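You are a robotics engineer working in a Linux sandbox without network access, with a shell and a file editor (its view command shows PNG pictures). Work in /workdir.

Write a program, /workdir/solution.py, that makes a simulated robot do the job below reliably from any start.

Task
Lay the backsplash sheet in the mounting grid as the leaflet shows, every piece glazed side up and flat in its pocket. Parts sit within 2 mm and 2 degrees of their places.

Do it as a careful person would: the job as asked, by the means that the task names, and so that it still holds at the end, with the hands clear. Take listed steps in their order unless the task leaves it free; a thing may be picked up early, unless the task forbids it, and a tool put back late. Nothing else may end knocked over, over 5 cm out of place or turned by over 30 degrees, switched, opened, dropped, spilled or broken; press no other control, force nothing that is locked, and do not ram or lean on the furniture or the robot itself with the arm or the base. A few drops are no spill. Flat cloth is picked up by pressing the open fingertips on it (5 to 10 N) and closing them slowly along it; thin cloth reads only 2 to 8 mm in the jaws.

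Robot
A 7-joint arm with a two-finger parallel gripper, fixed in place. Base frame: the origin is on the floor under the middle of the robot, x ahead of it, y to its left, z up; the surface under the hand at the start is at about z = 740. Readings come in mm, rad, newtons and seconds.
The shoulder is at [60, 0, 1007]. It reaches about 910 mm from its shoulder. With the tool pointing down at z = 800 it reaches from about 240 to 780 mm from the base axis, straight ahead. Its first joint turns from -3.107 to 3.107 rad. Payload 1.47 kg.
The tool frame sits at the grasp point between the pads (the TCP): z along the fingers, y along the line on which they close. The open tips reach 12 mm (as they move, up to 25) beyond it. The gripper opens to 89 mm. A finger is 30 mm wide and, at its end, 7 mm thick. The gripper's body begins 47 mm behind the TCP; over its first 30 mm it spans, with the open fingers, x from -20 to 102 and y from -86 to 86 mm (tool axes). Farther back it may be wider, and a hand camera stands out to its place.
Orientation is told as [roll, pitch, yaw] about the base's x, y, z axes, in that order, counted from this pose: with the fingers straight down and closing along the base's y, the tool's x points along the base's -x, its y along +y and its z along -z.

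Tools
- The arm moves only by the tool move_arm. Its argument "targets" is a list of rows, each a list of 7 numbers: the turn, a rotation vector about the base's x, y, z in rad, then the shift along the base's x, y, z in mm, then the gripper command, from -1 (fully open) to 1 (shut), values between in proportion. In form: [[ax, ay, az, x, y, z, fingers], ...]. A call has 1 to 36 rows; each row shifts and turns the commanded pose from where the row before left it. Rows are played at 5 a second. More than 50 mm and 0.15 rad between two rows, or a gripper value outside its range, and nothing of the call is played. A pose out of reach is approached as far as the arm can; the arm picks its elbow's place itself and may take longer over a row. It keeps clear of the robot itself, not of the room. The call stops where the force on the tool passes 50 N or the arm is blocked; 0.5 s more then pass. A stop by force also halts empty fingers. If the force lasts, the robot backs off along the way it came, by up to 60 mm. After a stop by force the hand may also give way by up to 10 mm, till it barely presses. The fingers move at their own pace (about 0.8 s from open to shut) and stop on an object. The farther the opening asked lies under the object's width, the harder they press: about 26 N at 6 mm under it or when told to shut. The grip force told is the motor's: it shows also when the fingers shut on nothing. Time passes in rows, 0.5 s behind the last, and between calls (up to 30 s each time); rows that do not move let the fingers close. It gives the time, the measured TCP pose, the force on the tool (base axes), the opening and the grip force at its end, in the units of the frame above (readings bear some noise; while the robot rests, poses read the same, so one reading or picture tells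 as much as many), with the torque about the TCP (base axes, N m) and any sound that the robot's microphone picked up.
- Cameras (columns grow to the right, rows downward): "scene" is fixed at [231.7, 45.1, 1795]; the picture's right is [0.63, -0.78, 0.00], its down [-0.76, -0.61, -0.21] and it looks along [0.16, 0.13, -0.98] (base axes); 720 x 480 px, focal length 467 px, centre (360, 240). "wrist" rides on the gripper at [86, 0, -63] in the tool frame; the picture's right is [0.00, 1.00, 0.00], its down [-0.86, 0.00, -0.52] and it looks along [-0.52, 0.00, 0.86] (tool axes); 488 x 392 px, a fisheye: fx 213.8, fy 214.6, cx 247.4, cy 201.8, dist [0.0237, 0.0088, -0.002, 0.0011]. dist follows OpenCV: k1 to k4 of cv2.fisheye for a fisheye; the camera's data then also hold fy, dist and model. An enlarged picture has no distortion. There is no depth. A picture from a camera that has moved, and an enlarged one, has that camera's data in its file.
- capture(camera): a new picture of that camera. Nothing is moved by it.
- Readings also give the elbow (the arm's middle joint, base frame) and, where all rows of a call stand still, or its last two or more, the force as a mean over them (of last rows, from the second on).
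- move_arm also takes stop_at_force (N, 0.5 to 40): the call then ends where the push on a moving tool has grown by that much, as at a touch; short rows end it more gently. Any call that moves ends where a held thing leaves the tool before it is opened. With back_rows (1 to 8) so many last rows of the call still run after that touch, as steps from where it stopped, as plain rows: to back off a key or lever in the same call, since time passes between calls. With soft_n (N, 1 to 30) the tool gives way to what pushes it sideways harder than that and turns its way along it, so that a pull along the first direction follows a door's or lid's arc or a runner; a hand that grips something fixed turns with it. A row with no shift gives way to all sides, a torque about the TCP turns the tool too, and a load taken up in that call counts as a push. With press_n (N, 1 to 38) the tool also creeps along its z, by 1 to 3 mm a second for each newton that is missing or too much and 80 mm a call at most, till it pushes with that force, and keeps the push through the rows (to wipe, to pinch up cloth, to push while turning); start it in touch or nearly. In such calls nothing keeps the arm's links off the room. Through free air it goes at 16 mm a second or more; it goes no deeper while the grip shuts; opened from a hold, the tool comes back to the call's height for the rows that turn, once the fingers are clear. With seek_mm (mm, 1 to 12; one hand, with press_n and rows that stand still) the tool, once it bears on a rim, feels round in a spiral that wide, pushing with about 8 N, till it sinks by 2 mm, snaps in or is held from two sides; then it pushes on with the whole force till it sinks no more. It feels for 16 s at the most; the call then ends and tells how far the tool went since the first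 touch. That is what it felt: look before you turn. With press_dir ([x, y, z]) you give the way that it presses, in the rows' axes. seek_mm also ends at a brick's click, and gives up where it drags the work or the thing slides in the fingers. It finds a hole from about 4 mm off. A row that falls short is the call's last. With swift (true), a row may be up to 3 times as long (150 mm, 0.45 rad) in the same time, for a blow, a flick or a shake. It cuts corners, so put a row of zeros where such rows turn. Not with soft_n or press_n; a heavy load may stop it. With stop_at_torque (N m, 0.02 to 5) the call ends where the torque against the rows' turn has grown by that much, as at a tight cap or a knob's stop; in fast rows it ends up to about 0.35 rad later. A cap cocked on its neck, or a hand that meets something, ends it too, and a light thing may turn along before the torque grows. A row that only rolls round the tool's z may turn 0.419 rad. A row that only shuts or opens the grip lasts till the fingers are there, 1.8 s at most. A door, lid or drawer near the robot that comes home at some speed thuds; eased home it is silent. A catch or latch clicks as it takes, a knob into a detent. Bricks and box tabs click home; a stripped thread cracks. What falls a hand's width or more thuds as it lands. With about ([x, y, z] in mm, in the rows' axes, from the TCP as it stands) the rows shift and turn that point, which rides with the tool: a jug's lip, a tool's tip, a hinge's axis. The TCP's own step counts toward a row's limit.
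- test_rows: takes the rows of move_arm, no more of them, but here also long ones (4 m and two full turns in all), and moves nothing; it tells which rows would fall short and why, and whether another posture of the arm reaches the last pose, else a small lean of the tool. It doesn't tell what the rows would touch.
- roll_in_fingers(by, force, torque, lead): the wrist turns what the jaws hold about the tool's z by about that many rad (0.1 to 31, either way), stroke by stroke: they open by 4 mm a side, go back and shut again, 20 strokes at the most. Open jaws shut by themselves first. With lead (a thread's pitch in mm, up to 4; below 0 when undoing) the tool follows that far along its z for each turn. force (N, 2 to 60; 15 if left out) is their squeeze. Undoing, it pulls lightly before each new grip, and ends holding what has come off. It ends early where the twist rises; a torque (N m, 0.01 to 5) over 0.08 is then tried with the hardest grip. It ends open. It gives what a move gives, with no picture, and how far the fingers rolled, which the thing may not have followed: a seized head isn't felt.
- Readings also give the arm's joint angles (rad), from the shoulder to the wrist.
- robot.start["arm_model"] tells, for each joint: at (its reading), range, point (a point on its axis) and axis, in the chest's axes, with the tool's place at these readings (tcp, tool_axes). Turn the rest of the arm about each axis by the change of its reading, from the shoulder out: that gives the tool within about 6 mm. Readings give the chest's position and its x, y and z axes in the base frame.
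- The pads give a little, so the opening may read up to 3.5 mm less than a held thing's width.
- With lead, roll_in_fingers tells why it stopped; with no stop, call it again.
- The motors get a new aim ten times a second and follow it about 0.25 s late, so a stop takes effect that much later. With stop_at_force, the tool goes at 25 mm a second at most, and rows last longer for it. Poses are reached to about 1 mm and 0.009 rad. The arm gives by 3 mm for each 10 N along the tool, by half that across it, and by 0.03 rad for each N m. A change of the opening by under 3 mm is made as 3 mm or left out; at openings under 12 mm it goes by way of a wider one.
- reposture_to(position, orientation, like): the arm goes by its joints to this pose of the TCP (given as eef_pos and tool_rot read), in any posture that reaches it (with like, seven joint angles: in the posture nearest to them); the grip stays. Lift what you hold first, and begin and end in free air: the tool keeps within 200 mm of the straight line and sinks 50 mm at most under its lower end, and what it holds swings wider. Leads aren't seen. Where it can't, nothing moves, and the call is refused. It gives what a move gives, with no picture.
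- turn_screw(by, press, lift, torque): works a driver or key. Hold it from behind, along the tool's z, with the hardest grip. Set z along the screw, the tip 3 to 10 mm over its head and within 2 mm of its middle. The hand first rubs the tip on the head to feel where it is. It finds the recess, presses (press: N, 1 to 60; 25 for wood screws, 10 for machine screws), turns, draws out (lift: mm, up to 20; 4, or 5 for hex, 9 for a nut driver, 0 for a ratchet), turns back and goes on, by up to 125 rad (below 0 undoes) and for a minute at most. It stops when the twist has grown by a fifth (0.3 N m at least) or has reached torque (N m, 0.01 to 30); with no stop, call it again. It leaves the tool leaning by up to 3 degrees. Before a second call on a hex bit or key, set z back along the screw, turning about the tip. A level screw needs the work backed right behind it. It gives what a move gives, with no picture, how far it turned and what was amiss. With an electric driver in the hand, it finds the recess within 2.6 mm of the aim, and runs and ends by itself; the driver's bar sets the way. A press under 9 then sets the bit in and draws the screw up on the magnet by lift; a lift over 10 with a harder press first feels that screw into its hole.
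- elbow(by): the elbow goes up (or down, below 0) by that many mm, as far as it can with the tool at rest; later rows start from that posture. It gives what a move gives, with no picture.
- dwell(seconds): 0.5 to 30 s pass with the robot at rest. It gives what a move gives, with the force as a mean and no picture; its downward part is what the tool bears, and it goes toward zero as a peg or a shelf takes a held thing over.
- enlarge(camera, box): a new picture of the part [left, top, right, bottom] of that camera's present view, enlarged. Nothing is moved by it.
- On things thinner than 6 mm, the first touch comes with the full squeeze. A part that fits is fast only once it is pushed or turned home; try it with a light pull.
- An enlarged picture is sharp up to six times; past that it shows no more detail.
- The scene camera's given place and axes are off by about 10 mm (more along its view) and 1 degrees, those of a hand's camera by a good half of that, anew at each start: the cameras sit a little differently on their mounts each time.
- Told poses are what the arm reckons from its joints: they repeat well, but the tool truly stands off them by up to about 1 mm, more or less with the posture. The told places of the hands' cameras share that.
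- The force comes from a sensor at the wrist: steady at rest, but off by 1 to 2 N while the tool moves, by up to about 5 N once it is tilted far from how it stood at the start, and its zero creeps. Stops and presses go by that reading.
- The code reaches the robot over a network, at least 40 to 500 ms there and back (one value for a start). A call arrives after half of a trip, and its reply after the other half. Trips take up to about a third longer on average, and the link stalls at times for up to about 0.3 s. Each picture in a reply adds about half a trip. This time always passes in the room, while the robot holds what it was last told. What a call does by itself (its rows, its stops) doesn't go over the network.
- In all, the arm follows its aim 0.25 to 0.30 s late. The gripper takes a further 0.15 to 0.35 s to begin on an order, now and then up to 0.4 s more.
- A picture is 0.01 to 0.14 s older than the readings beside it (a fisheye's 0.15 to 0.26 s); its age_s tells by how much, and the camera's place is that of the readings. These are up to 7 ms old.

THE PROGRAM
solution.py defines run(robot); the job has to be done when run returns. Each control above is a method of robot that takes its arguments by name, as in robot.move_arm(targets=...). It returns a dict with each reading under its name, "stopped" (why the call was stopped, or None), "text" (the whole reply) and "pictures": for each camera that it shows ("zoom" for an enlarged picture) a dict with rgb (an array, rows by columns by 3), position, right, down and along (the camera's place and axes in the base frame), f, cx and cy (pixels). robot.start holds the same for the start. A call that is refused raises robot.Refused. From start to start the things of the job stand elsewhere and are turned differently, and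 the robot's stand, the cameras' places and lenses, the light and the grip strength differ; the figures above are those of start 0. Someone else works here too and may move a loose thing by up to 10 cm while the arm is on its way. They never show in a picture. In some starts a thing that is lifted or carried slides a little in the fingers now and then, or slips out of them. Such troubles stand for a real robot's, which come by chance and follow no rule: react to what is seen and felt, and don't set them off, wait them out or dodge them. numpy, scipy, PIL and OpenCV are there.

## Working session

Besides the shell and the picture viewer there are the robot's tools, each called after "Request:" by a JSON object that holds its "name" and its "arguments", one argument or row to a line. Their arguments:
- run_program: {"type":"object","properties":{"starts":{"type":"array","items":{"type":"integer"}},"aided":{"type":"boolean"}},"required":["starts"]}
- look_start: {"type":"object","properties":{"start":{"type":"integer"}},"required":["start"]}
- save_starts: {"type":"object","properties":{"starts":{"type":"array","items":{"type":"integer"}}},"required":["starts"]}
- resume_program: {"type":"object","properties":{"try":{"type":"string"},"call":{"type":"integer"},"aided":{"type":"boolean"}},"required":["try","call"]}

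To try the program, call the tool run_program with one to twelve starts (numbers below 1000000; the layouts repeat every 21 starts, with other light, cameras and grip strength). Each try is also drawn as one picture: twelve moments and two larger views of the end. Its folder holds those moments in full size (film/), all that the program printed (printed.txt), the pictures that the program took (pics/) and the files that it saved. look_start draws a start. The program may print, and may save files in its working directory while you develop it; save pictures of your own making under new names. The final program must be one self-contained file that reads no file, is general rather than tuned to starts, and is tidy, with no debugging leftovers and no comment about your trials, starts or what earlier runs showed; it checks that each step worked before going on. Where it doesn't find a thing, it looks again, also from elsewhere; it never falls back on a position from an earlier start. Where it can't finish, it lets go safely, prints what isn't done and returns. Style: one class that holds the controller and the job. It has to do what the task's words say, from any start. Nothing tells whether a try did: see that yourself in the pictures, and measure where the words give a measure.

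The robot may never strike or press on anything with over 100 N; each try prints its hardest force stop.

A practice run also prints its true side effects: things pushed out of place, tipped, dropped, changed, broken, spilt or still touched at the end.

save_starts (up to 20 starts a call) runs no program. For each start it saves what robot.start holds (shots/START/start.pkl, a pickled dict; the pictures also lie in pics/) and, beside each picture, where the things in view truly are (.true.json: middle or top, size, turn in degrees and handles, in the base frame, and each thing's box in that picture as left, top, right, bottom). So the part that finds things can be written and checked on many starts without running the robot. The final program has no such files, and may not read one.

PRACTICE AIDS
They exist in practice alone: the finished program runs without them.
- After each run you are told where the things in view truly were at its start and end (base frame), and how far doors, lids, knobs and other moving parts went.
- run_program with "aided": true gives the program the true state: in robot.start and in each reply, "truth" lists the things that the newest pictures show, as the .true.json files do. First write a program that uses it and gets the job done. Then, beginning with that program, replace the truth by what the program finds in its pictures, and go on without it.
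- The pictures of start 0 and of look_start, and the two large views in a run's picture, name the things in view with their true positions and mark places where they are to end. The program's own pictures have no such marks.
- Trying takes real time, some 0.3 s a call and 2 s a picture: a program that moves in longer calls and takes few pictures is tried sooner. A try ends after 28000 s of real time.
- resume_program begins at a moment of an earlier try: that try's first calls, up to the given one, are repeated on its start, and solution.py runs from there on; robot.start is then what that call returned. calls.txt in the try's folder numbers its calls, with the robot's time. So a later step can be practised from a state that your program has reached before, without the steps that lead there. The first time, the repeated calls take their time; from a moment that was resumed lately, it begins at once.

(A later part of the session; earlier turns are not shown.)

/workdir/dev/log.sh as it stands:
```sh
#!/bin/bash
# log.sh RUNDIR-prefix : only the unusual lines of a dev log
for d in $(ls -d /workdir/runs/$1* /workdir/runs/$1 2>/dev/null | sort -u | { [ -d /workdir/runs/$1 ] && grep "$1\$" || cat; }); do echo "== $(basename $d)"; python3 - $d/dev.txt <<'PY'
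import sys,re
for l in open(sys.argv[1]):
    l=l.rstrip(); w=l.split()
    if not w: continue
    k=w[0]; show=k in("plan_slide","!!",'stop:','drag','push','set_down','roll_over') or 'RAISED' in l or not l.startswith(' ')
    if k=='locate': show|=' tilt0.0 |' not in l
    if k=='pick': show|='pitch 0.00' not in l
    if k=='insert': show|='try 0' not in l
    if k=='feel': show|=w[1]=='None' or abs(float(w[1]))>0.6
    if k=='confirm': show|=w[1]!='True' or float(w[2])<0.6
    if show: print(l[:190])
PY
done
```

```bash
cd /workdir && wc -l src/*.py && dev/log.sh 035_start54 | sed 's/| free.*\(#[0-9]*\)/\1/' | cut -c1-170 | head -90
```

```text
  130 src/a_head.py
  260 src/b_arm.py
  254 src/c_see.py
  209 src/d_find.py
  227 src/e_plan.py
  569 src/f_job.py
   73 src/z_dev.py
 1722 total
== 035_start54
   locate RAISED the trim piece isn't where it was seen [757.11 217.51 749.78] yaw25.5 tilt11.3 1.00 740.20 0.75 #11
!! Looking again: the trim piece isn't where it was seen
   locate RAISED the trim piece isn't where it was seen [756.31 217.24 753.28] yaw25.6 tilt10.3 1.00 752.20 0.70 #15
!! Looking again: the trim piece isn't where it was seen
   locate RAISED the trim piece isn't where it was seen [755.8  216.72 750.53] yaw25.4 tilt9.2 1.00 740.20 0.75 #19
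!! Looking again: the trim piece isn't where it was seen
   locate RAISED the trim piece isn't where it was seen [755.79 216.49 748.86] yaw25.5 tilt9.4 1.00 740.20 0.75 #23
!! Looking again: the trim piece isn't where it was seen
   locate RAISED the trim piece isn't where it was seen [756.28 216.91 752.56] yaw25.6 tilt10.8 1.00 752.20 0.75 740.20 0.75 #27
!! Looking again: the trim piece isn't where it was seen
   locate RAISED the trim piece isn't where it was seen [756.24 217.25 753.39] yaw25.6 tilt10.5 1.00 752.20 0.74 #31
!! Looking again: the trim piece isn't where it was seen
   locate RAISED the trim piece isn't where it was seen [755.96 217.04 753.71] yaw25.6 tilt10.6 1.00 752.20 0.71 #35
!! Looking again: the trim piece isn't where it was seen
   locate RAISED the trim piece isn't where it was seen [239.87 712.92 759.15] yaw134.6 tilt8.2 0.25 740.20 0.21 759.50 0.25 752.20 0.29 754.50 0.25 757.00 0.50 759.40 0.
!! Looking again: the trim piece isn't where it was seen
   locate RAISED the trim piece isn't where it was seen [724.34 201.68 751.05] yaw25.1 tilt17.1 0.42 752.20 0.41 740.20 0.42 #43
!! Looking again: the trim piece isn't where it was seen
   locate RAISED the trim piece isn't where it was seen [755.89 216.96 750.84] yaw25.5 tilt9.8 1.00 740.20 0.75 #47
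!! Looking again: the trim piece isn't where it was seen
   locate RAISED the trim piece isn't where it was seen [756.14 217.24 750.19] yaw25.5 tilt10.3 1.00 740.20 0.75 #51
!! Looking again: the trim piece isn't where it was seen
   locate RAISED the trim piece isn't where it was seen [271.37 759.64 753.82] yaw114.6 tilt17.0 0.34 752.20 0.34 762.20 0.34 740.20 0.00 #55
!! Looking again: the trim piece isn't where it was seen
   fill RAISED a trim piece couldn't be laid [260.  721.1 847.7] #55
!! Stopped: a trim piece couldn't be laid
!! Not laid: trim, liner, teal, teal, teal, cream, cream, cream, red, red, amber, amber
```

```bash
cd /workdir && cat src/a_head.py src/b_arm.py src/c_see.py
```

```text
"""Lay a backsplash sheet in its mounting grid, guided by the wrist camera and by touch.

Lengths are in mm, angles in rad, and poses are 4 x 4 matrices in the base frame. A piece's frame
lies at its middle, x along its length and z out of its glazed face. The grid's frame lies at the
middle of the pocket floor, with y pointing away from the counter edge.
"""
from contextlib import suppress
from itertools import islice
from types import SimpleNamespace

import cv2
import numpy as np
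from scipy.optimize import linprog
from scipy.spatial.transform import Rotation

# The sheet: the pieces' sizes, and the pockets (kind, x, y, turn) step by step as in the leaflet.
SIZES = {"trim": (204, 12, 12), "liner": (204, 16, 16), "teal": (100, 48, 10),
         "cream": (100, 48, 10), "red": (48, 48, 10), "amber": (48, 48, 10),
         "fallen": (204, 16, 16)}     # the liner lying on its side, with its back toward +y
BARS = ("trim", "liner", "fallen")
BLACK = ("liner", "fallen")
BACK_THICKNESS = 3                    # of the pale, unglazed part
MIRRORED_RIMS = {"amber": (0.55, 0.28), "liner": (0.4, 0.28), "fallen": (0.4, 0.28)}  # width, error
ACROSS = np.pi / 2
STEPS = [[("trim", 0, 118, 0)],
         [("liner", 0, 100, 0)],
         [("teal", 52, 12, 0), ("teal", 0, -40, 0), ("teal", -52, -92, 0)],
         [("cream", -78, -14, ACROSS), ("cream", -26, 38, ACROSS), ("cream", 78, -66, ACROSS)],
         [("red", -78, 64, 0), ("red", 26, 64, 0), ("amber", 78, 64, 0), ("amber", 26, -92, 0)]]
GRID_SIZE = (232, 276, 12)
BOARD_SIZE = (244, 250, 12)
RIB_HEIGHT = 5
OUTER_RIBS = (104, 126, 104, 118)     # from the grid's middle, along +x, +y, -x and -y
LEAFLET_SIZE = (420, 193, 265)
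LEAFLET_SLOPE = 0.35                  # how far its face recedes for each mm of height

# The robot.
SHOULDER = np.array([60.0, 0.0, 1007.0])
UPPER_ARM, FOREARM, WRIST_BACK, WRIST_ASIDE = 297.7, 351.2, 247.0, 76.0
FULL_OPENING = 89.2
FINGER_END = 7.0                      # how thick a finger is at its end
JAW_PLAY = 10.0                       # how much wider than a piece the jaws open
PITCHES = [0] + [sign * 0.07 * step for step in range(1, 7) for sign in (1, -1)]
CLEARANCE = 10.0                      # under a piece that is carried
SEATED = 1.3                          # how far a piece may stand proud of its place
HOLDS = [                             # how a held piece may have moved: handicap, reaches, leeway
    (0.0, (3, 2, 1.2), (1.5, 0.5, 0.2, 0.002, 0.003, 0.006)),       # not at all
    (0.05, (6, 3, 2, 1.2), (0.4, 0.5, 4, 0.002, 0.003, 0.006)),     # slid down
    (0.17, (10, 5, 2, 1.2), (2, 0.5, 4, 0.002, 0.1, 0.006))]        # slid and tipped
TABLE_HEIGHT = 740.0                  # until it has been felt
TOOL_DOWN = np.diag([-1.0, 1.0, -1.0])
X, Y, Z = np.eye(3)
SIDES = (X, Y, -X, -Y)


def unit(v):
    return v / max(np.linalg.norm(v), 1e-9)


def wrap(angle):
    return (angle + np.pi) % (2 * np.pi) - np.pi


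def ramp(value, low, high):
    """0 at low, 1 at high and linear between them."""
    return np.clip((value - low) / (high - low), 0, 1)


def turn(vector):
    return Rotation.from_rotvec(vector).as_matrix()


def pose(place=(0, 0, 0), axes=np.eye(3)):
    result = np.eye(4)
    result[:3, :3], result[:3, 3] = axes, place
    return result


def level(x, y, z, yaw=0.0):
    return pose((x, y, z), turn(Z * yaw))


def inverse(frame):
    return np.linalg.inv(frame)


def put(frame, points):
    """Points given in a frame, as seen from outside it."""
    return np.asarray(points, float) @ frame[:3, :3].T + frame[:3, 3]


def offset(start, end):
    """The shift and the rotation vector from one pose to another, in the first one's axes."""
    change = inverse(start) @ end
    return np.r_[change[:3, 3], Rotation.from_matrix(change[:3, :3]).as_rotvec()]


def nudged(frame, change):
    return frame @ pose(change[:3], turn(change[3:]))


def moved(frame, shift):
    return pose(shift) @ frame


def bearing(point):
    """The direction from the shoulder to a point, seen from above."""
    return np.arctan2(point[1] - SHOULDER[1], point[0] - SHOULDER[0])


def heading(angle):
    return np.array([np.cos(angle), np.sin(angle), 0.0])


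def yaw_of(frame):
    return np.arctan2(frame[1, 0], frame[0, 0])


def tilt_of(frame):
    return np.arccos(min(abs(frame[2, 2]), 1.0))


def lattice(xs, ys, zs):
    return np.stack(np.meshgrid(xs, ys, zs, indexing="ij"), -1).reshape(-1, 3).astype(float)


def corners(size):
    return lattice(*[(-side / 2, side / 2) for side in size])


class SheetLayer:
    """Finds the grid and the pieces, and lays the pieces one by one."""

    def __init__(self, robot):
        self.robot = robot
        self.troubles = (RuntimeError, robot.Refused)
        self.reading = robot.start
        self.aim = self.hand                        # the commanded pose
        self.jaws = self.reading["opening"]         # the commanded opening
        self.mount = np.eye(4)                      # the camera's true pose in its told one
        self.cast = np.array([0.1, 0.13])           # the tones of a grey thing
        self.table = TABLE_HEIGHT
        self.first_view = self.view_of(robot.start["pictures"]["wrist"])
        self.camera = inverse(self.hand) @ self.first_view.told
        self.grid = None
        self.leaflet, self.boards, self.loose = [], [], []
        self.held = None
        self.centres = [0.0]                        # where between the jaws held pieces were seen
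        self.slides = []                            # from where and which way pieces were slid
        self.visits = []                            # where pieces lay when they were tackled
        self.false_leads = []                       # pieces that weren't there at a closer look
        self.trail = []
        self.pockets = [SimpleNamespace(kind=kind, place=level(x, y, SIZES[kind][2] / 2, angle),
                                        filled=False, blocked=False)
                        for step in STEPS for kind, x, y, angle in step]

    # ------------------------------------------------------------------ the hand's shape

    @property
    def hand(self):
        """The measured pose of the tool."""
        axes = Rotation.from_euler("xyz", self.reading["tool_rot"]).as_matrix()
        return pose(self.reading["eef_pos"], axes @ TOOL_DOWN)

    @staticmethod
    def tip(opening):
        """How far the fingertips stand beyond the TCP."""
        return np.sqrt(55 ** 2 - (opening / 2 - 9) ** 2) - 30

    def finger_boxes(self, hand, opening):
        """The pads and the links behind them, as boxes."""
        tip, boxes = self.tip(opening), []
        for side in (-1, 1):
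            boxes.append((hand @ pose((0, side * (opening / 2 + 6.5), tip - 20)), (32, 14, 42)))
            boxes.append((hand @ pose((0, side * (opening / 2 + 24), tip - 66)), (42, 46, 64)))
        return boxes

    def finger_points(self, opening):
        """Points on the fingers' ends, in the tool frame."""
        xs, tip, inner = np.linspace(-15, 15, 5), self.tip(opening), opening / 2
        return np.vstack([lattice(xs, (inner + out, -inner - out), [tip - back])
                          for out, back in ((0, 0), (3.5, 0), (FINGER_END, 0), (10, 10), (14, 25))])

    def shut_tips(self, hand):
        """The corners of the shut fingers' end face."""
        return put(hand, lattice((-15, 15), (-FINGER_END, FINGER_END), [self.tip(0)]))

    def hand_points(self, opening):
        """Points on the fingers, their links, the camera and the wrist, in the tool frame."""
        links = opening / 2 + 42
        return np.vstack([self.finger_points(opening),
                          lattice((-20, 20), (-links, links), (-40, -80)),
                          lattice((70, 106), (-22, 22), (-44, -88)),
                          lattice((-45, 0, 45), (-45, 0, 45), (-80, -150, -240))])

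    @staticmethod
    def posed(place, facing, lean=np.zeros(3)):
        """A tool pose, from the direction that the camera stands out in and a lean from upright."""
        return pose(place, turn(lean) @ turn(Z * (facing + np.pi)) @ TOOL_DOWN)

    @staticmethod
    def unposed(hand):
        """Place, facing and lean of a tool pose; the facing stays within the wrist's travel."""
        axis = np.cross(-Z, hand[:3, 2])
        lean = unit(axis) * np.arctan2(np.linalg.norm(axis), -hand[2, 2])
        ahead = bearing(hand[:3, 3])
        return np.r_[hand[:3, 3], ahead + wrap(yaw_of(turn(-lean) @ hand[:3, :3]) - ahead), lean]

    def wrist_centre(self, hand):
        """Where the forearm ends for a tool pose, from the shoulder."""
        out, along = heading(bearing(hand[:3, 3])), hand[:3, 2]
        aside = unit(out - along * (out @ along))
        return hand[:3, 3] - WRIST_BACK * along - WRIST_ASIDE * aside - SHOULDER

    def twist(self, hand):
        """How far the last joint is turned from its middle."""
        return bearing(hand[:3, 3]) - self.unposed(hand)[3]

    def within_reach(self, hand, spare=4.0):
        return (np.linalg.norm(self.wrist_centre(hand)) < UPPER_ARM + FOREARM - spare
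                and np.hypot(*hand[:2, 3]) > 260 and abs(self.twist(hand)) < 2.5)

    def clears_leaflet(self, hand, opening, load=np.zeros((0, 3)), margin=4.0):
        """Whether the hand, and points that it carries, stay off the leaflet."""
        points = put(hand, np.vstack([self.hand_points(opening), load]))
        return all((np.abs(put(inverse(frame), points)) - size / 2).max(1).min() > margin
                   for frame, size in self.leaflet)

    # ------------------------------------------------------------------ moving

    def between(self, start, end, stride=45.0):
        """Poses a row apart that lead from one pose to another."""
        first = self.unposed(start)
        change = self.unposed(end) - first
        angle = abs(change[3]) + np.linalg.norm(change[4:])
        count = int(np.ceil(max(np.linalg.norm(change[:3]) / stride, angle / 0.13, 1e-3)))
        states = first + np.outer(np.arange(1, count + 1) / count, change)
        return [self.posed(state[:3], state[3], state[4:]) for state in states]

    def follow(self, *stations, stride=45.0, rest=1, **options):
        """Move through poses, pausing at each; returns whether the last one was reached."""
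        path = [self.aim]
        for number, station in enumerate(stations, 1):
            path += self.between(path[-1], station, stride)
            path += [station] * (rest if number == len(stations) else 1)
        grip = float(np.clip(1 - 2 * self.jaws / FULL_OPENING, -1, 1))
        for first in range(0, len(path) - 1, 36):
            part = path[first:first + 37]
            rows = [[*Rotation.from_matrix(b[:3, :3] @ a[:3, :3].T).as_rotvec().tolist(),
                     *(b[:3, 3] - a[:3, 3]).tolist(), grip] for a, b in zip(part, part[1:])]
            self.reading = self.robot.move_arm(targets=rows, **options)
            if self.reading["stopped"] or "out of reach" in self.reading["text"]:
                self.aim = self.hand
                if self.held and "left the tool" in self.reading["text"]:
                    raise RuntimeError(f"the {self.held.kind} piece has slipped out")
                return False
            self.aim = self.hand if "press_n" in options else part[-1]
        return True

    def go(self, *stations, **options):
        """Move where nothing should be met."""
        if not self.follow(*stations, **options):
            raise RuntimeError(self.reading["stopped"] or "a pose was out of reach")

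    def set_jaws(self, opening):
        self.jaws = opening
        self.go(self.aim)

    def reposture(self, hand):
        """Go to a pose by the joints, into the posture with the elbow up and straight behind it."""
        wrist, ahead = self.wrist_centre(hand), bearing(hand[:3, 3])
        span = min(np.linalg.norm(wrist), UPPER_ARM + FOREARM - 1)
        elbow = np.arccos((UPPER_ARM ** 2 + FOREARM ** 2 - span ** 2) / (2 * UPPER_ARM * FOREARM))
        rise = np.arccos((UPPER_ARM ** 2 + span ** 2 - FOREARM ** 2) / (2 * UPPER_ARM * span))
        second = np.arctan2(np.hypot(*wrist[:2]), wrist[2]) - rise - 0.177
        fourth = np.pi + 0.4 - elbow
        sixth = np.pi - second - fourth - np.arcsin(heading(ahead) @ hand[:3, 2])
        angles = Rotation.from_matrix(hand[:3, :3] @ TOOL_DOWN).as_euler("xyz")
        try:
            self.reading = self.robot.reposture_to(
                position=hand[:3, 3].tolist(), orientation=angles.tolist(),
                like=np.array([ahead, second, 0, fourth, 0, sixth, self.twist(hand)]).tolist())
            self.aim = self.hand if self.reading["stopped"] else hand
        except self.robot.Refused:
            self.follow(hand)

    def holding(self):
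        return self.held is not None and self.reading["opening"] > SIZES[self.held.kind][1] - 4

    def load(self):
        """Points on the held piece, in the tool frame."""
        if self.held is None:
            return np.zeros((0, 3))
        return put(self.held.in_hand, self.footprint(self.held.kind, 25))

    def lifted(self, hand, height):
        """The pose raised until the fingers and their load are at a height; drawn in if need be."""
        lowest = put(hand, np.vstack([self.finger_points(self.jaws), self.load()]))[:, 2].min()
        hand = moved(hand, Z * max(height - lowest, 0))
        inward = -heading(bearing(hand[:3, 3]))
        for _ in range(20):
            if np.linalg.norm(self.wrist_centre(hand)) > UPPER_ARM + FOREARM - 2:
                hand = moved(hand, inward * 4)
        return hand

    def travel(self, goal, **options):
        """Go over everything that lies on the table and round the leaflet to a pose."""
        load, stride = self.load(), 30.0 if self.held else 45.0
        if self.held:
            swept = [put(hand, load) for hand in [self.aim] + self.between(self.aim, goal, 15.0)]
            height = self.ground(np.vstack(swept), self.boxes(), 30).max() + CLEARANCE
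        else:
            height = self.table + 55
        start, end = self.lifted(self.aim, height), self.lifted(goal, height)
        middle = (self.unposed(start) + self.unposed(end)) / 2
        middle = self.posed(middle[:3], middle[3], middle[4:])
        inward = -heading(bearing(middle[:3, 3]))
        routes = [[start, end]]
        routes += [[start, moved(middle, inward * way), end] for way in (40, -40, 80, -80)]
        routes += [[start, moved(start, inward * way), moved(end, inward * way), end]
                   for way in (40, 80, 130)]
        for route in routes:
            route = [self.lifted(hand, height) for hand in route]
            path = [hand for a, b in zip(route, route[1:]) for hand in self.between(a, b, stride)]
            if all(np.hypot(*hand[:2, 3]) > 250 and self.clears_leaflet(hand, self.jaws, load, 2.0)
                   for hand in path):
                break
        else:
            raise RuntimeError("no way round the leaflet")
        stations = route + [goal]
< truncated lines 331-382 >
...e)).max() - 0.25 * height)
                    eye = (middle + Z * height + behind * heading(angle) - back * heading(ahead)
                           + aside * heading(angle + np.pi / 2))
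                    hand = moved(hand, eye - put(hand, self.camera[:3, 3]))
                    if self.within_reach(hand) and self.clears_leaflet(hand, self.jaws,
                                                                       self.load(), 8.0):
                        return hand
        raise RuntimeError("no place to look from")

    # ------------------------------------------------------------------ pictures

    def view_of(self, picture):
        """A picture with the camera's told pose and with what hides things in it."""
        u, _, v = np.linalg.svd(np.transpose([picture[k] for k in ("right", "down", "along")]))
        return SimpleNamespace(rgb=np.float32(picture["rgb"]), lens=picture,
                               told=pose(picture["position"], u @ v), hand=self.hand,
                               blockers=self.finger_boxes(self.hand, self.reading["opening"]))

    def project(self, view, points):
        """Pixels of points in the base frame."""
        q = put(inverse(view.told @ self.mount), points)
        lens = view.lens
        if "dist" in lens:
            radius = np.hypot(q[..., 0], q[..., 1]) + 1e-9
            angle = np.arctan2(radius, q[..., 2])
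            scale = angle * np.polyval([*lens["dist"][::-1], 1], angle ** 2) / radius
        else:
            scale = 1 / np.maximum(q[..., 2], 1e-3)
        return np.stack([lens["f"] * q[..., 0] * scale + lens["cx"] - 0.5,
                         lens.get("fy", lens["f"]) * q[..., 1] * scale + lens["cy"] - 0.5], -1)

    def eye(self, view):
        return (view.told @ self.mount)[:3, 3]

    def sample(self, view, points):
        """Colours at an array of points."""
        pixels = np.float32(self.project(view, points))
        rows = pixels.reshape(len(pixels), -1, 2)
        colours = cv2.remap(view.rgb, rows, None, cv2.INTER_LINEAR)
        return colours.reshape(*pixels.shape[:-1], 3)

    def visible(self, view, points, blockers=()):
        """Which points lie in the picture with no finger or other box in front of them."""
        pixels = self.project(view, points)
        seen = np.all((pixels > 3) & (pixels < np.array(view.rgb.shape[1::-1]) - 4), -1)
        if "dist" in view.lens:
            seen &= np.linalg.norm(pixels - (view.lens["cx"], view.lens["cy"]), axis=-1) < 228
        rays = points - self.eye(view)
        seen &= rays @ view.hand[:3, 2] > 0.33 * np.linalg.norm(rays, axis=-1)
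        for frame, size in (*view.blockers, *blockers):
            start = put(inverse(frame), self.eye(view))
            way = rays @ frame[:3, :3] + 1e-9
            middle, half = -start / way, np.abs(np.divide(size, 2) / way)
            enter, leave = (middle - half).max(-1), (middle + half).min(-1)
            seen &= (enter > leave) | (enter > 1) | (leave < 0)
        return seen

    def tones(self, rgb):
        """Redness, yellowness and lightness, freed of the colour cast and of the exposure curve."""
        red, green, blue = np.moveaxis(np.log((rgb + 8) / (300 - rgb)), -1, 0)
        return red - green - self.cast[0], green - blue - self.cast[1], (red + green + blue) / 3

    def likeness(self, kind, rgb, grey):
        """How much colours look like a material, 0 to 1; grey is the table's lightness."""
        red, yellow, light = self.tones(rgb)
        light = light - grey
        if kind == "teal":
            return ramp(red, -0.14, -0.32)
        if kind == "red":
            return ramp(red - yellow, 0.3, 0.6)
        if kind == "amber":
            return ramp(yellow, 0.95, 1.3) * ramp(yellow - red, 0.4, 0.7)
        if kind == "trim":
            return ramp(yellow, 0.8, 1.1) * ramp(yellow - red, 0.3, 0.55)
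        if kind in BLACK:
            return ramp(light, -0.3, -1.1) * ramp(np.abs(red), 0.55, 0.3)
        if kind == "cream":
            tinted = np.maximum(ramp(yellow, 0.12, 0.24), ramp(light, 1.6, 2.2))
            return (tinted * ramp(light, 0.4, 1.0) * ramp(yellow + red - 0.1 * light, 0.85, 0.6)
                    * ramp(red, -0.3, -0.18))
        return (ramp(yellow, 0.33, 0.52) * ramp(yellow, 1.05, 0.85) * ramp(red, 0.8, 0.6)
                * ramp(red, 0.05, 0.18) * ramp(light, -1.0, -0.5))

    # ------------------------------------------------------------------ fitting edges

    def trace(self, view, frame, edge, reach, likeness, blockers):
        """Find a straight edge within reach of where a pose puts it.

        Returns how many of its points should show and, for each that does, a row of the point (own
        frame), its plane of sight's outward normal (camera frame), the radius and the uncertainty.
        """
        nothing = np.zeros((0, 8))
        if edge.side < 0 and reach >= 10:
            return 0, nothing
        eye, axes = self.eye(view), frame[:3, :3]
        normals = [unit(np.cross(put(frame, p) - eye, axes @ edge.along)) for p in edge.section]
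        normal = normals[0] * np.sign(normals[0] @ axes @ edge.outward or 1.0)
        standing = [edge.side * normal @ (axes @ p) for p in edge.section]
        middle, side_face = edge.section[np.argmax(standing)], max(standing) - standing[0]
        spots = np.linspace(-0.5, 0.5, int(np.clip(edge.length / 4, 6, 36)))
        local = middle + np.outer(spots * edge.length, edge.along)
        points = put(frame, local) + edge.radius * normal
        seen = self.visible(view, points + normal, blockers) & self.visible(view, points, blockers)
        if seen.sum() < 4:
            return 0, nothing
        spots, local, points = spots[seen], local[seen], points[seen]
        pixel = 1 / np.linalg.norm(self.project(view, points + normal)
                                   - self.project(view, points), axis=1)

        step = max(np.median(pixel) / 2, reach / 16)
        steps, window = int(np.ceil(reach / step)), max(3, int(0.3 * min(reach, 8) / step))
        shifts = np.arange(-steps - window - 3, steps + window + 4) * step
        spread = np.linspace(-0.4, 0.4, 5) * min(edge.length / 6, 4)
        strip = self.sample(view, points[:, None, None] + shifts[:, None, None] * normal
                            + spread[:, None] * (axes @ edge.along)).mean(2)
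        like = likeness(strip)
        fall = np.r_[np.ones(window), 0, -np.ones(window)][None] / window
        change = np.linalg.norm(np.gradient(np.log(strip + 20), axis=1), axis=2)
        evidence = cv2.filter2D(np.float32(like), -1, fall) + 0.5 * change / (change + 0.1)

        ends = np.arange(-steps, steps + 1)
        share = ramp(spots, spots[0], spots[-1])
        lines = np.rint(ends[:, None, None] * (1 - share) + ends[:, None] * share)
        lines = lines.astype(int).reshape(-1, len(spots)) + len(shifts) // 2
        rows = np.arange(len(spots))
        support = evidence[rows, lines].mean(1)
        if support.max() < 0.25:
            return len(spots), nothing

        near = strip[rows[:, None], lines[support.argmax()][:, None] + np.arange(-4, 5)]
        contrast = near[:, -2:].mean(1) - near[:, :2].mean(1)
        slope = np.maximum(np.einsum("ijk,ik->ij", np.diff(near, axis=1), contrast), 0) ** 2 + 1e-9
        found = shifts[lines[support.argmax()]] + step * (slope @ np.arange(-3.5, 4)) / slope.sum(1)
        sharp = np.linalg.norm(contrast, axis=1) > 10
        planes = np.cross(points + found[:, None] * normal - eye, axes @ edge.along)
        planes *= (np.sign(planes @ normal) / np.linalg.norm(planes, axis=1))[:, None]
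        error = edge.error + edge.mirror * side_face + 0.2 * np.maximum(pixel, step)
        return len(spots), np.c_[local, planes @ (view.told @ self.mount)[:3, :3],
                                 np.full(len(local), edge.radius), error][sharp]

    def solve(self, marks, frame, prior, leeway, mount_leeway=None):
        """The pose (and the camera's mount, given leeway) that best fits traced edges.

        Also returns, for each edge, how many of its points agree with that pose.
        """
        leeway = np.r_[leeway, mount_leeway or [1e-6] * 6]
        for softness in (12, 8, 5, 3, 2, 2):
            slopes, misses, agreeing = [], [], []
            for view, rows in marks:
                seen_from = inverse(view.told @ self.mount) @ frame
                local, plane, radius, error = rows[:, :3], rows[:, 3:6], rows[:, 6], rows[:, 7]
                q, own = put(seen_from, local), plane @ seen_from[:3, :3]
                miss = (np.sum(plane * q, 1) + radius) / error
                weight = np.sqrt(3 / max(len(rows), 6)) / (1 + (miss / softness) ** 2)
                slope = np.c_[own, np.cross(local, own), -plane, -np.cross(q, plane)]
                slopes.append(slope * (weight / error)[:, None] * leeway)
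                misses.append(miss * weight)
                agreeing.append(np.sum(np.abs(miss) < 3.5))
            drift = np.r_[offset(prior, frame), offset(np.eye(4), self.mount)] / leeway
            if mount_leeway is None:
                drift[6:] = 0
            change = np.linalg.lstsq(np.vstack([*slopes, np.eye(12)]),
                                     -np.concatenate([*misses, drift]), rcond=None)[0] * leeway
            frame = nudged(frame, change[:6])
            if mount_leeway:
                self.mount = nudged(self.mount, change[6:])
        return frame, np.array(agreeing)

    def fit(self, views, frame, edges, reaches, likeness, leeway, blockers=(), mount_leeway=None):
        """Fit a pose to edges in pictures, coarse to fine.

        Also returns how many points bear it out and how many should, by picture and edge.
        """
        prior = frame
        for reach in reaches:
            marks, expected = [], []
            for view in views:
                measure = likeness(view, frame)
                for edge in edges:
                    count, rows = self.trace(view, frame, edge, reach, measure, blockers)
                    marks.append((view, rows))
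                    expected.append(count)
            frame, agreeing = self.solve(marks, frame, prior, leeway, mount_leeway)
        self.marks = marks
        return frame, agreeing.reshape(len(views), -1), np.reshape(expected, (len(views), -1))

    @staticmethod
    def edge(outward, length, section, radius=0.0, side=1, error=0.08, mirror=0.0):
        """An edge facing outward.

        Of the points in its cross-section (distance out, height), the one that stands out most in
        the picture (least, with side -1) is the one that shows. A side face that mirrors its
        surroundings adds a share of its apparent width to the error.
        """
        return SimpleNamespace(outward=outward, along=np.cross(Z, outward), length=length,
                               section=[outward * out + Z * up for out, up in section],
                               radius=radius, side=side, error=error, mirror=mirror)

    def fit_grid(self, views, frame, reaches, leeway=(20, 20, 1e-3, 1e-5, 1e-5, 0.1), **more):
        """Fit the grid by the inner and outer edges of its wooden rim.

        Also returns the least share of agreeing points: along x, along y, in the last picture.
        """
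        edges = []
        for i, out in enumerate(SIDES):
            half, length, rib = GRID_SIZE[i % 2] / 2, GRID_SIZE[1 - i % 2], OUTER_RIBS[i]
            edges.append(self.edge(out, length - 12, [(half, 0)]))
            section = [(-rib - 1.5, 0), (-rib - 1.5, RIB_HEIGHT - 1), (-rib - 0.5, RIB_HEIGHT)]
            edges.append(self.edge(-out, length - 48, section, side=-1, error=0.7))
        frame, agreeing, expected = self.fit(views, frame, edges, reaches, self.wood_measure,
                                             leeway, **more)
        lengthwise = np.array([edge.along[0] != 0 for edge in edges])
        return frame, min(agreeing[part].sum() / max(expected[part].sum(), 1)
                          for part in (np.s_[:, lengthwise], np.s_[:, ~lengthwise], -1))

    def fit_piece(self, views, kind, frame, reaches, leeway, blockers=()):
        """Fit a piece by the outline of its glaze, a box with rounded edges.

        Also returns the mean share of agreeing points on an edge, in all pictures or in the last.
        """
        size = SIZES[kind]
        radius, back = (0.4, 0) if kind == "trim" else (1.3, BACK_THICKNESS)
        inset, error = MIRRORED_RIMS.get(kind, (0, 0.15))
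        error += 0.12 * (len(views) > 1)            # the camera's poses don't quite match
        top, bottom = size[2] / 2 - radius, back + radius - size[2] / 2
        sections = [[(size[i % 2] / 2 - radius, up) for up in (top, bottom)] for i in range(4)]
        if kind == "fallen":
            sections[1] = [(size[1] / 2 - back - radius, top)]
        edges = [self.edge(out, size[1 - i % 2] - 5, sections[i], radius - inset, error=error,
                           mirror=0.3) for i, out in enumerate(SIDES)]
        frame, agreeing, expected = self.fit(
            views, frame, edges, reaches, lambda view, at: self.glaze_measure(view, kind, at),
            leeway, blockers)
        shares, shown = agreeing / np.maximum(expected, 1), expected > 0
        return frame, min(shares[part].sum() / max(shown[part].sum(), 1) for part in (..., -1))

    def shows_back(self, views, frame):
        """Whether the pale, reddish back of a fallen liner shows along its upper edge."""
        length, width, height = SIZES["fallen"]
        view = min(views, key=lambda view: self.eye(view) @ frame[:3, 1])
        ys = width / 2 + np.array([-0.65, -0.35, 0.5, 0.9]) * BACK_THICKNESS
        points = put(frame, lattice(np.linspace(-0.45, 0.45, 30) * length, ys, [height / 2]))
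        red, yellow, light = self.tones(self.sample(view, points).reshape(30, 2, 2, 3).mean(2))
        stripe, beyond = (light / 2 + red - yellow).T
        self.debug = np.median(red[:, 0]), np.median((red - yellow)[:, 0]), np.median(stripe - beyond)
        return (np.median(red[:, 0]) > 0.18 and np.median(red[:, 0] - yellow[:, 0]) > -0.12
                and np.median(stripe - beyond) > 0.15)

    def glaze_measure(self, view, kind, frame):
        """How much colours look like a piece's glaze, in the light that falls on it."""
        face = self.tones(self.sample(view, self.face_points(kind, frame)))
        red, yellow, light = np.median(face, 1)
        grey = light + (1.3 if kind in BLACK else -1.7)
        warmth = max(red + yellow, 0.3) if kind == "cream" else np.inf      # wood is warmer
        return lambda rgb: (self.likeness(kind, rgb, grey)
                            * ramp(np.add(*self.tones(rgb)[:2]) - warmth, 0.36, 0.18))

    @staticmethod
    def face_points(kind, frame):
        length, width, height = SIZES[kind]
        return put(frame, lattice(np.linspace(-0.4, 0.4, 9) * length,
                                  np.linspace(-0.25, 0.25, 3) * width, [height / 2]))
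```

```bash
cd /workdir && cat src/d_find.py
```

```text
    # ------------------------------------------------------------------ finding things

    def chart(self, views, frame, xs, ys, blockers=()):
        """A map of a level plane, each cell taken from the nearest picture that shows it."""
        points = put(frame, lattice(xs, ys, [0])).reshape(len(xs), len(ys), 3)
        rgb, grey = np.zeros(points.shape, np.float32), np.zeros(points.shape[:2], np.float32)
        nearest = np.full(points.shape[:2], np.inf)
        for view in views:
            colours, seen = self.sample(view, points), self.visible(view, points, blockers)
            red, yellow, light = self.tones(colours)
            table = seen & (np.abs(red) < 0.12) & (np.abs(yellow) < 0.12)
            distance = np.linalg.norm(points - self.eye(view), axis=-1)
            use = seen & (distance < nearest)
            rgb[use], nearest[use] = colours[use], distance[use]
            grey[use] = np.percentile(light[table], 40) if table.any() else -1.0
        return SimpleNamespace(rgb=rgb, grey=grey, seen=np.isfinite(nearest), points=points,
                               frame=frame, cell=xs[1] - xs[0])

    def field(self, chart, kind):
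        return np.float32(self.likeness(kind, chart.rgb, chart.grey) * chart.seen)

    @staticmethod
    def band(field, angle, cell, bands):
        """A map scored against a turned template.

        Bands are rectangles (length, width, shift along y, weight); each counts with the mean
        of the field over what the ones before it leave free.
        """
        half = int(max(np.hypot(b[0] / 2, b[1] / 2 + abs(b[2])) for b in bands) / cell) + 2
        xs, ys = np.mgrid[-half:half + 1, -half:half + 1] * cell
        u, v = xs * np.cos(angle) + ys * np.sin(angle), ys * np.cos(angle) - xs * np.sin(angle)
        kernel, taken = 0, 0
        for length, width, shift, weight in bands:
            inside = np.minimum(length / 2 - np.abs(u), width / 2 - np.abs(v - shift))
            share = np.clip(ramp(inside, -cell / 2, cell / 2) - taken, 0, 1)
            kernel, taken = kernel + weight * share / share.sum(), taken + share
        return cv2.filter2D(field, -1, np.float32(kernel), borderType=cv2.BORDER_CONSTANT)

    def match(self, chart, field, bands, turns, count=1):
        """The best (score, pose) pairs for a template in a map."""
        scores = [self.band(field, angle, chart.cell, bands) for angle in turns]
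        best, which = np.max(scores, 0), np.argmax(scores, 0)
        found = []
        for _ in range(count):
            cell = np.unravel_index(best.argmax(), best.shape)
            frame = level(*chart.points[cell], yaw_of(chart.frame) + turns[which[cell]])
            found.append((float(best[cell]), frame))
            best[np.linalg.norm(chart.points - chart.points[cell], axis=-1) < bands[0][1]] = -1
        return found

    def spot_grid(self, view):
        """The grid's rough pose from its narrow wooden rim, or None if the picture doesn't show it."""
        span = np.arange(-600, 600, 4.0)
        chart = self.chart([view], level(*self.eye(view)[:2], self.table + 12), span, span)
        strips = cv2.morphologyEx(self.field(chart, "wood"), cv2.MORPH_TOPHAT, np.ones((7, 7)))
        bands = [(196, 232, 4, -0.5), (212, 248, 4, 0), (*GRID_SIZE[:2], 0, 1), (246, 290, 0, 0),
                 (266, 310, 0, -0.5)]
        score, frame = self.match(chart, cv2.dilate(strips, np.ones((3, 3))), bands,
                                  np.radians(np.arange(0, 360, 3)))[0]
        self.debug = score
        if (frame[:3, 3] - SHOULDER) @ frame[:3, 1] < 0:
            frame = frame @ level(0, 0, 0, np.pi)
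        return frame if score > 0.45 else None

    def bench_chart(self, views, height, cell, blockers=()):
        """A map of the work area about the grid, at a height over the table."""
        frame = self.grid @ pose(Z * (height - GRID_SIZE[2]))
        return self.chart(views, frame, np.arange(-580, 580, cell), np.arange(-280, 400, cell),
                          blockers)

    def find_leaflet(self, views):
        """The standing leaflet as a list of one leaning box, from its pale lower edge."""
        chart = self.bench_chart(views, 0, 4.0)
        red, yellow, light = self.tones(chart.rgb)
        pale = ramp(light - chart.grey, 0.3, 0.7) * ramp(red + yellow, 0.7, 0.5)
        bands = [(LEAFLET_SIZE[0], 12, 6, 1), (LEAFLET_SIZE[0] + 30, 28, -2, -1)]
        score, foot = self.match(chart, np.float32(pale * chart.seen), bands,
                                 np.radians(np.arange(-45, 46, 1.5)))[0]
        self.debug = score
        size = np.add(LEAFLET_SIZE, (20, 0, 30))
        frame = foot @ pose(axes=turn(-X * np.arctan(LEAFLET_SLOPE))) @ pose(size * (0, 0.5, 0.47))
        return [(frame, size)] if score > 0.68 else []

    def find_boards(self, views):
        """The boards that the pieces are laid out on, as boxes."""
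        chart = self.bench_chart(views, BOARD_SIZE[2], 4.0, self.leaflet + self.grid_boxes())
        length, width, height = BOARD_SIZE
        bands = [(length - 24, width - 24, 0, 0.3), (length, width, 0, 0.7),
                 (length + 20, width + 20, 0, -1)]
        edges = [self.edge(out, BOARD_SIZE[1 - i % 2] - 10, [(BOARD_SIZE[i % 2] / 2, height / 2)])
                 for i, out in enumerate(SIDES)]
        boards = []
        self.debug = []
        for score, frame in self.match(chart, self.field(chart, "wood"), bands,
                                       np.radians(np.arange(-45, 45, 2)), 2):
            self.debug.append(score)
            if score > 0.35:
                frame = self.fit([self.nearest_view(views, frame)], frame @ pose(-Z * height / 2),
                                 edges, (7, 3), self.wood_measure, (5, 5, *[1e-5] * 3, 0.04))[0]
                boards.append((frame, BOARD_SIZE))
        return boards

    @staticmethod
    def covers(kind, frame, points, margin):
        """Which points lie within a piece's outline, or within a margin of it."""
        local = np.abs(put(inverse(frame), points)[..., :2])
        return np.all(local < np.divide(SIZES[kind][:2], 2) + margin, -1)

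    def pocket_at(self, kind, frame, margin):
        """The pocket of any kind whose outline a piece has, give or take a margin; or None."""
        for pocket in self.pockets:
            if SIZES[pocket.kind] == SIZES[kind] and self.covers(
                    kind, self.grid @ pocket.place, self.outline(kind, frame, 0), margin).all():
                return pocket
        return None

    @staticmethod
    def outline_scores(length, width, colour, ends, sides, clutter):
        """Scores of an unturned rectangle in 2 mm maps: coloured, smooth and edged all round."""
        def mean(layer, length, width):
            return cv2.blur(layer, (int(max(width, 0) / 4) * 2 + 1, int(length / 4) * 2 + 1))

        smooth = 1 - 2 * mean(clutter, length - 12, width - 12)
        scores = mean(colour, length - 6, width - 6) * smooth
        for sign in (1, -1):
            scores *= 0.4 + 0.6 * np.roll(mean(ends, 0, width - 6), sign * length // 4, 0)
            scores *= 0.4 + 0.6 * np.roll(mean(sides, length - 6, 0), sign * width // 4, 1)
        return cv2.GaussianBlur(scores, (3, 3), 0)

    def spot_pieces(self, view, kinds):
        """Places in a picture with a piece's colour and outline, as (score, kind, pose)."""
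        span, found = np.arange(-340, 341, 2.0), []
        frame = level(*self.eye(view)[:2], self.table + BOARD_SIZE[2] + 10)
        chart = self.chart([view], frame, span, span, self.leaflet)
        colours = {kind: self.field(chart, kind) for kind in kinds}
        for pocket in self.pockets:
            if pocket.filled and pocket.kind in kinds:
                laid = self.covers(pocket.kind, self.grid @ pocket.place, chart.points, 3)
                colours[pocket.kind][laid] *= 0.6
        layers = [cv2.GaussianBlur(np.log(chart.rgb + 30), (0, 0), 0.6),
                  cv2.erode(np.float32(chart.seen), np.ones((5, 5))), *colours.values()]
        for degrees in range(0, 180, 3):
            spin = cv2.getRotationMatrix2D((len(span) // 2,) * 2, -degrees, 1)
            shades, seen, *turned = (cv2.warpAffine(layer, spin, chart.seen.shape)
                                     for layer in layers)
            slopes = [np.sqrt(cv2.transform(slope ** 2, np.ones((1, 3)))) * seen
                      for slope in np.gradient(shades, axis=(0, 1))]
            edges = [cv2.dilate(ramp(a - b, 0.02, 0.12), np.ones((3, 3)))
                     for a, b in (slopes, slopes[::-1])]
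            clutter = ramp(np.maximum(*slopes), 0.1, 0.3)
            for kind, colour in zip(colours, turned):
                length, width, _ = SIZES[kind]
                widths = [width, width - BACK_THICKNESS] if kind == "liner" else [width]
                scores = np.max([self.outline_scores(length, side, colour, *edges, clutter)
                                 for side in widths], 0)
                peaks = (scores > 0.12) & (scores == cv2.dilate(scores, np.ones((9, 9))))
                found += [(scores[i, j] * (1 - np.hypot(span[i], span[j]) / 2000), kind,
                           frame @ level(0, 0, 0, np.radians(degrees)) @ level(span[i], span[j], -5))
                          for i, j in np.argwhere(peaks)]
        return found

    def find_pieces(self, views):
        """The pieces that are still to be laid, with rough poses, the most distinct first."""
        wanted, found = [pocket.kind for pocket in self.pockets if not pocket.filled], []
        for view in views:
            for score, kind, frame in self.spot_pieces(view, set(wanted)):
                pocket = self.pocket_at(kind, frame, 9)
                doubts = (pocket is not None) + sum(
                    lead.kind == kind and np.linalg.norm((lead.frame - frame)[:2, 3]) < 15
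                    for lead in self.false_leads)
                if pocket is None or not (pocket.filled and pocket.kind == kind):
                    found.append(SimpleNamespace(kind=kind, frame=frame, score=score / 2 ** doubts))
        pieces = []
        self.debug = {kind: [] for kind in wanted}
        for piece in sorted(found, key=lambda piece: -piece.score):
            if not any(self.covers(p.kind, p.frame, piece.frame[:3, 3], 3) for p in pieces):
                if len(self.debug[piece.kind]) < 5: self.debug[piece.kind].append((piece.score, piece.frame))
                if piece.kind in wanted:
                    wanted.remove(piece.kind)
                    pieces.append(piece)
        return pieces

    def nearest_view(self, views, frame):
        return min(views, key=lambda view: np.linalg.norm(self.eye(view) - frame[:3, 3]))

    def wood_measure(self, view, frame):
        rim = put(frame, lattice((-111, 111), np.linspace(-120, 120, 16), [0]))
        light = self.tones(self.sample(view, rim))[2][self.visible(view, rim)]
        grey = np.median(light) - 0.8 if len(light) else -1.0
        return lambda rgb: self.likeness("wood", rgb, grey)

    def grid_boxes(self):
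        """The grid's base, and its ribs taken as one block."""
        right, far, left, near = np.add(OUTER_RIBS, 1.5)
        ribs = pose(((right - left) / 2, (far - near) / 2, RIB_HEIGHT / 2))
        return [(self.grid @ pose(-Z * GRID_SIZE[2] / 2), GRID_SIZE),
                (self.grid @ ribs, (right + left, far + near, RIB_HEIGHT))]

    def measure_cast(self, view):
        """Take the colour cast from the grey table round the grid."""
        span = np.arange(-300, 300, 5.0)
        chart = self.chart([view], level(*self.eye(view)[:2], self.table), span, span)
        tones = np.stack(self.tones(chart.rgb[chart.seen])[:2], -1)
        cast = np.zeros(2)
        for limit in (0.2, 0.12, 0.08):
            grey = np.abs(tones - cast).max(1) < limit
            cast = np.median(tones[grey], 0) if grey.any() else cast
        self.cast = self.cast + cast
```

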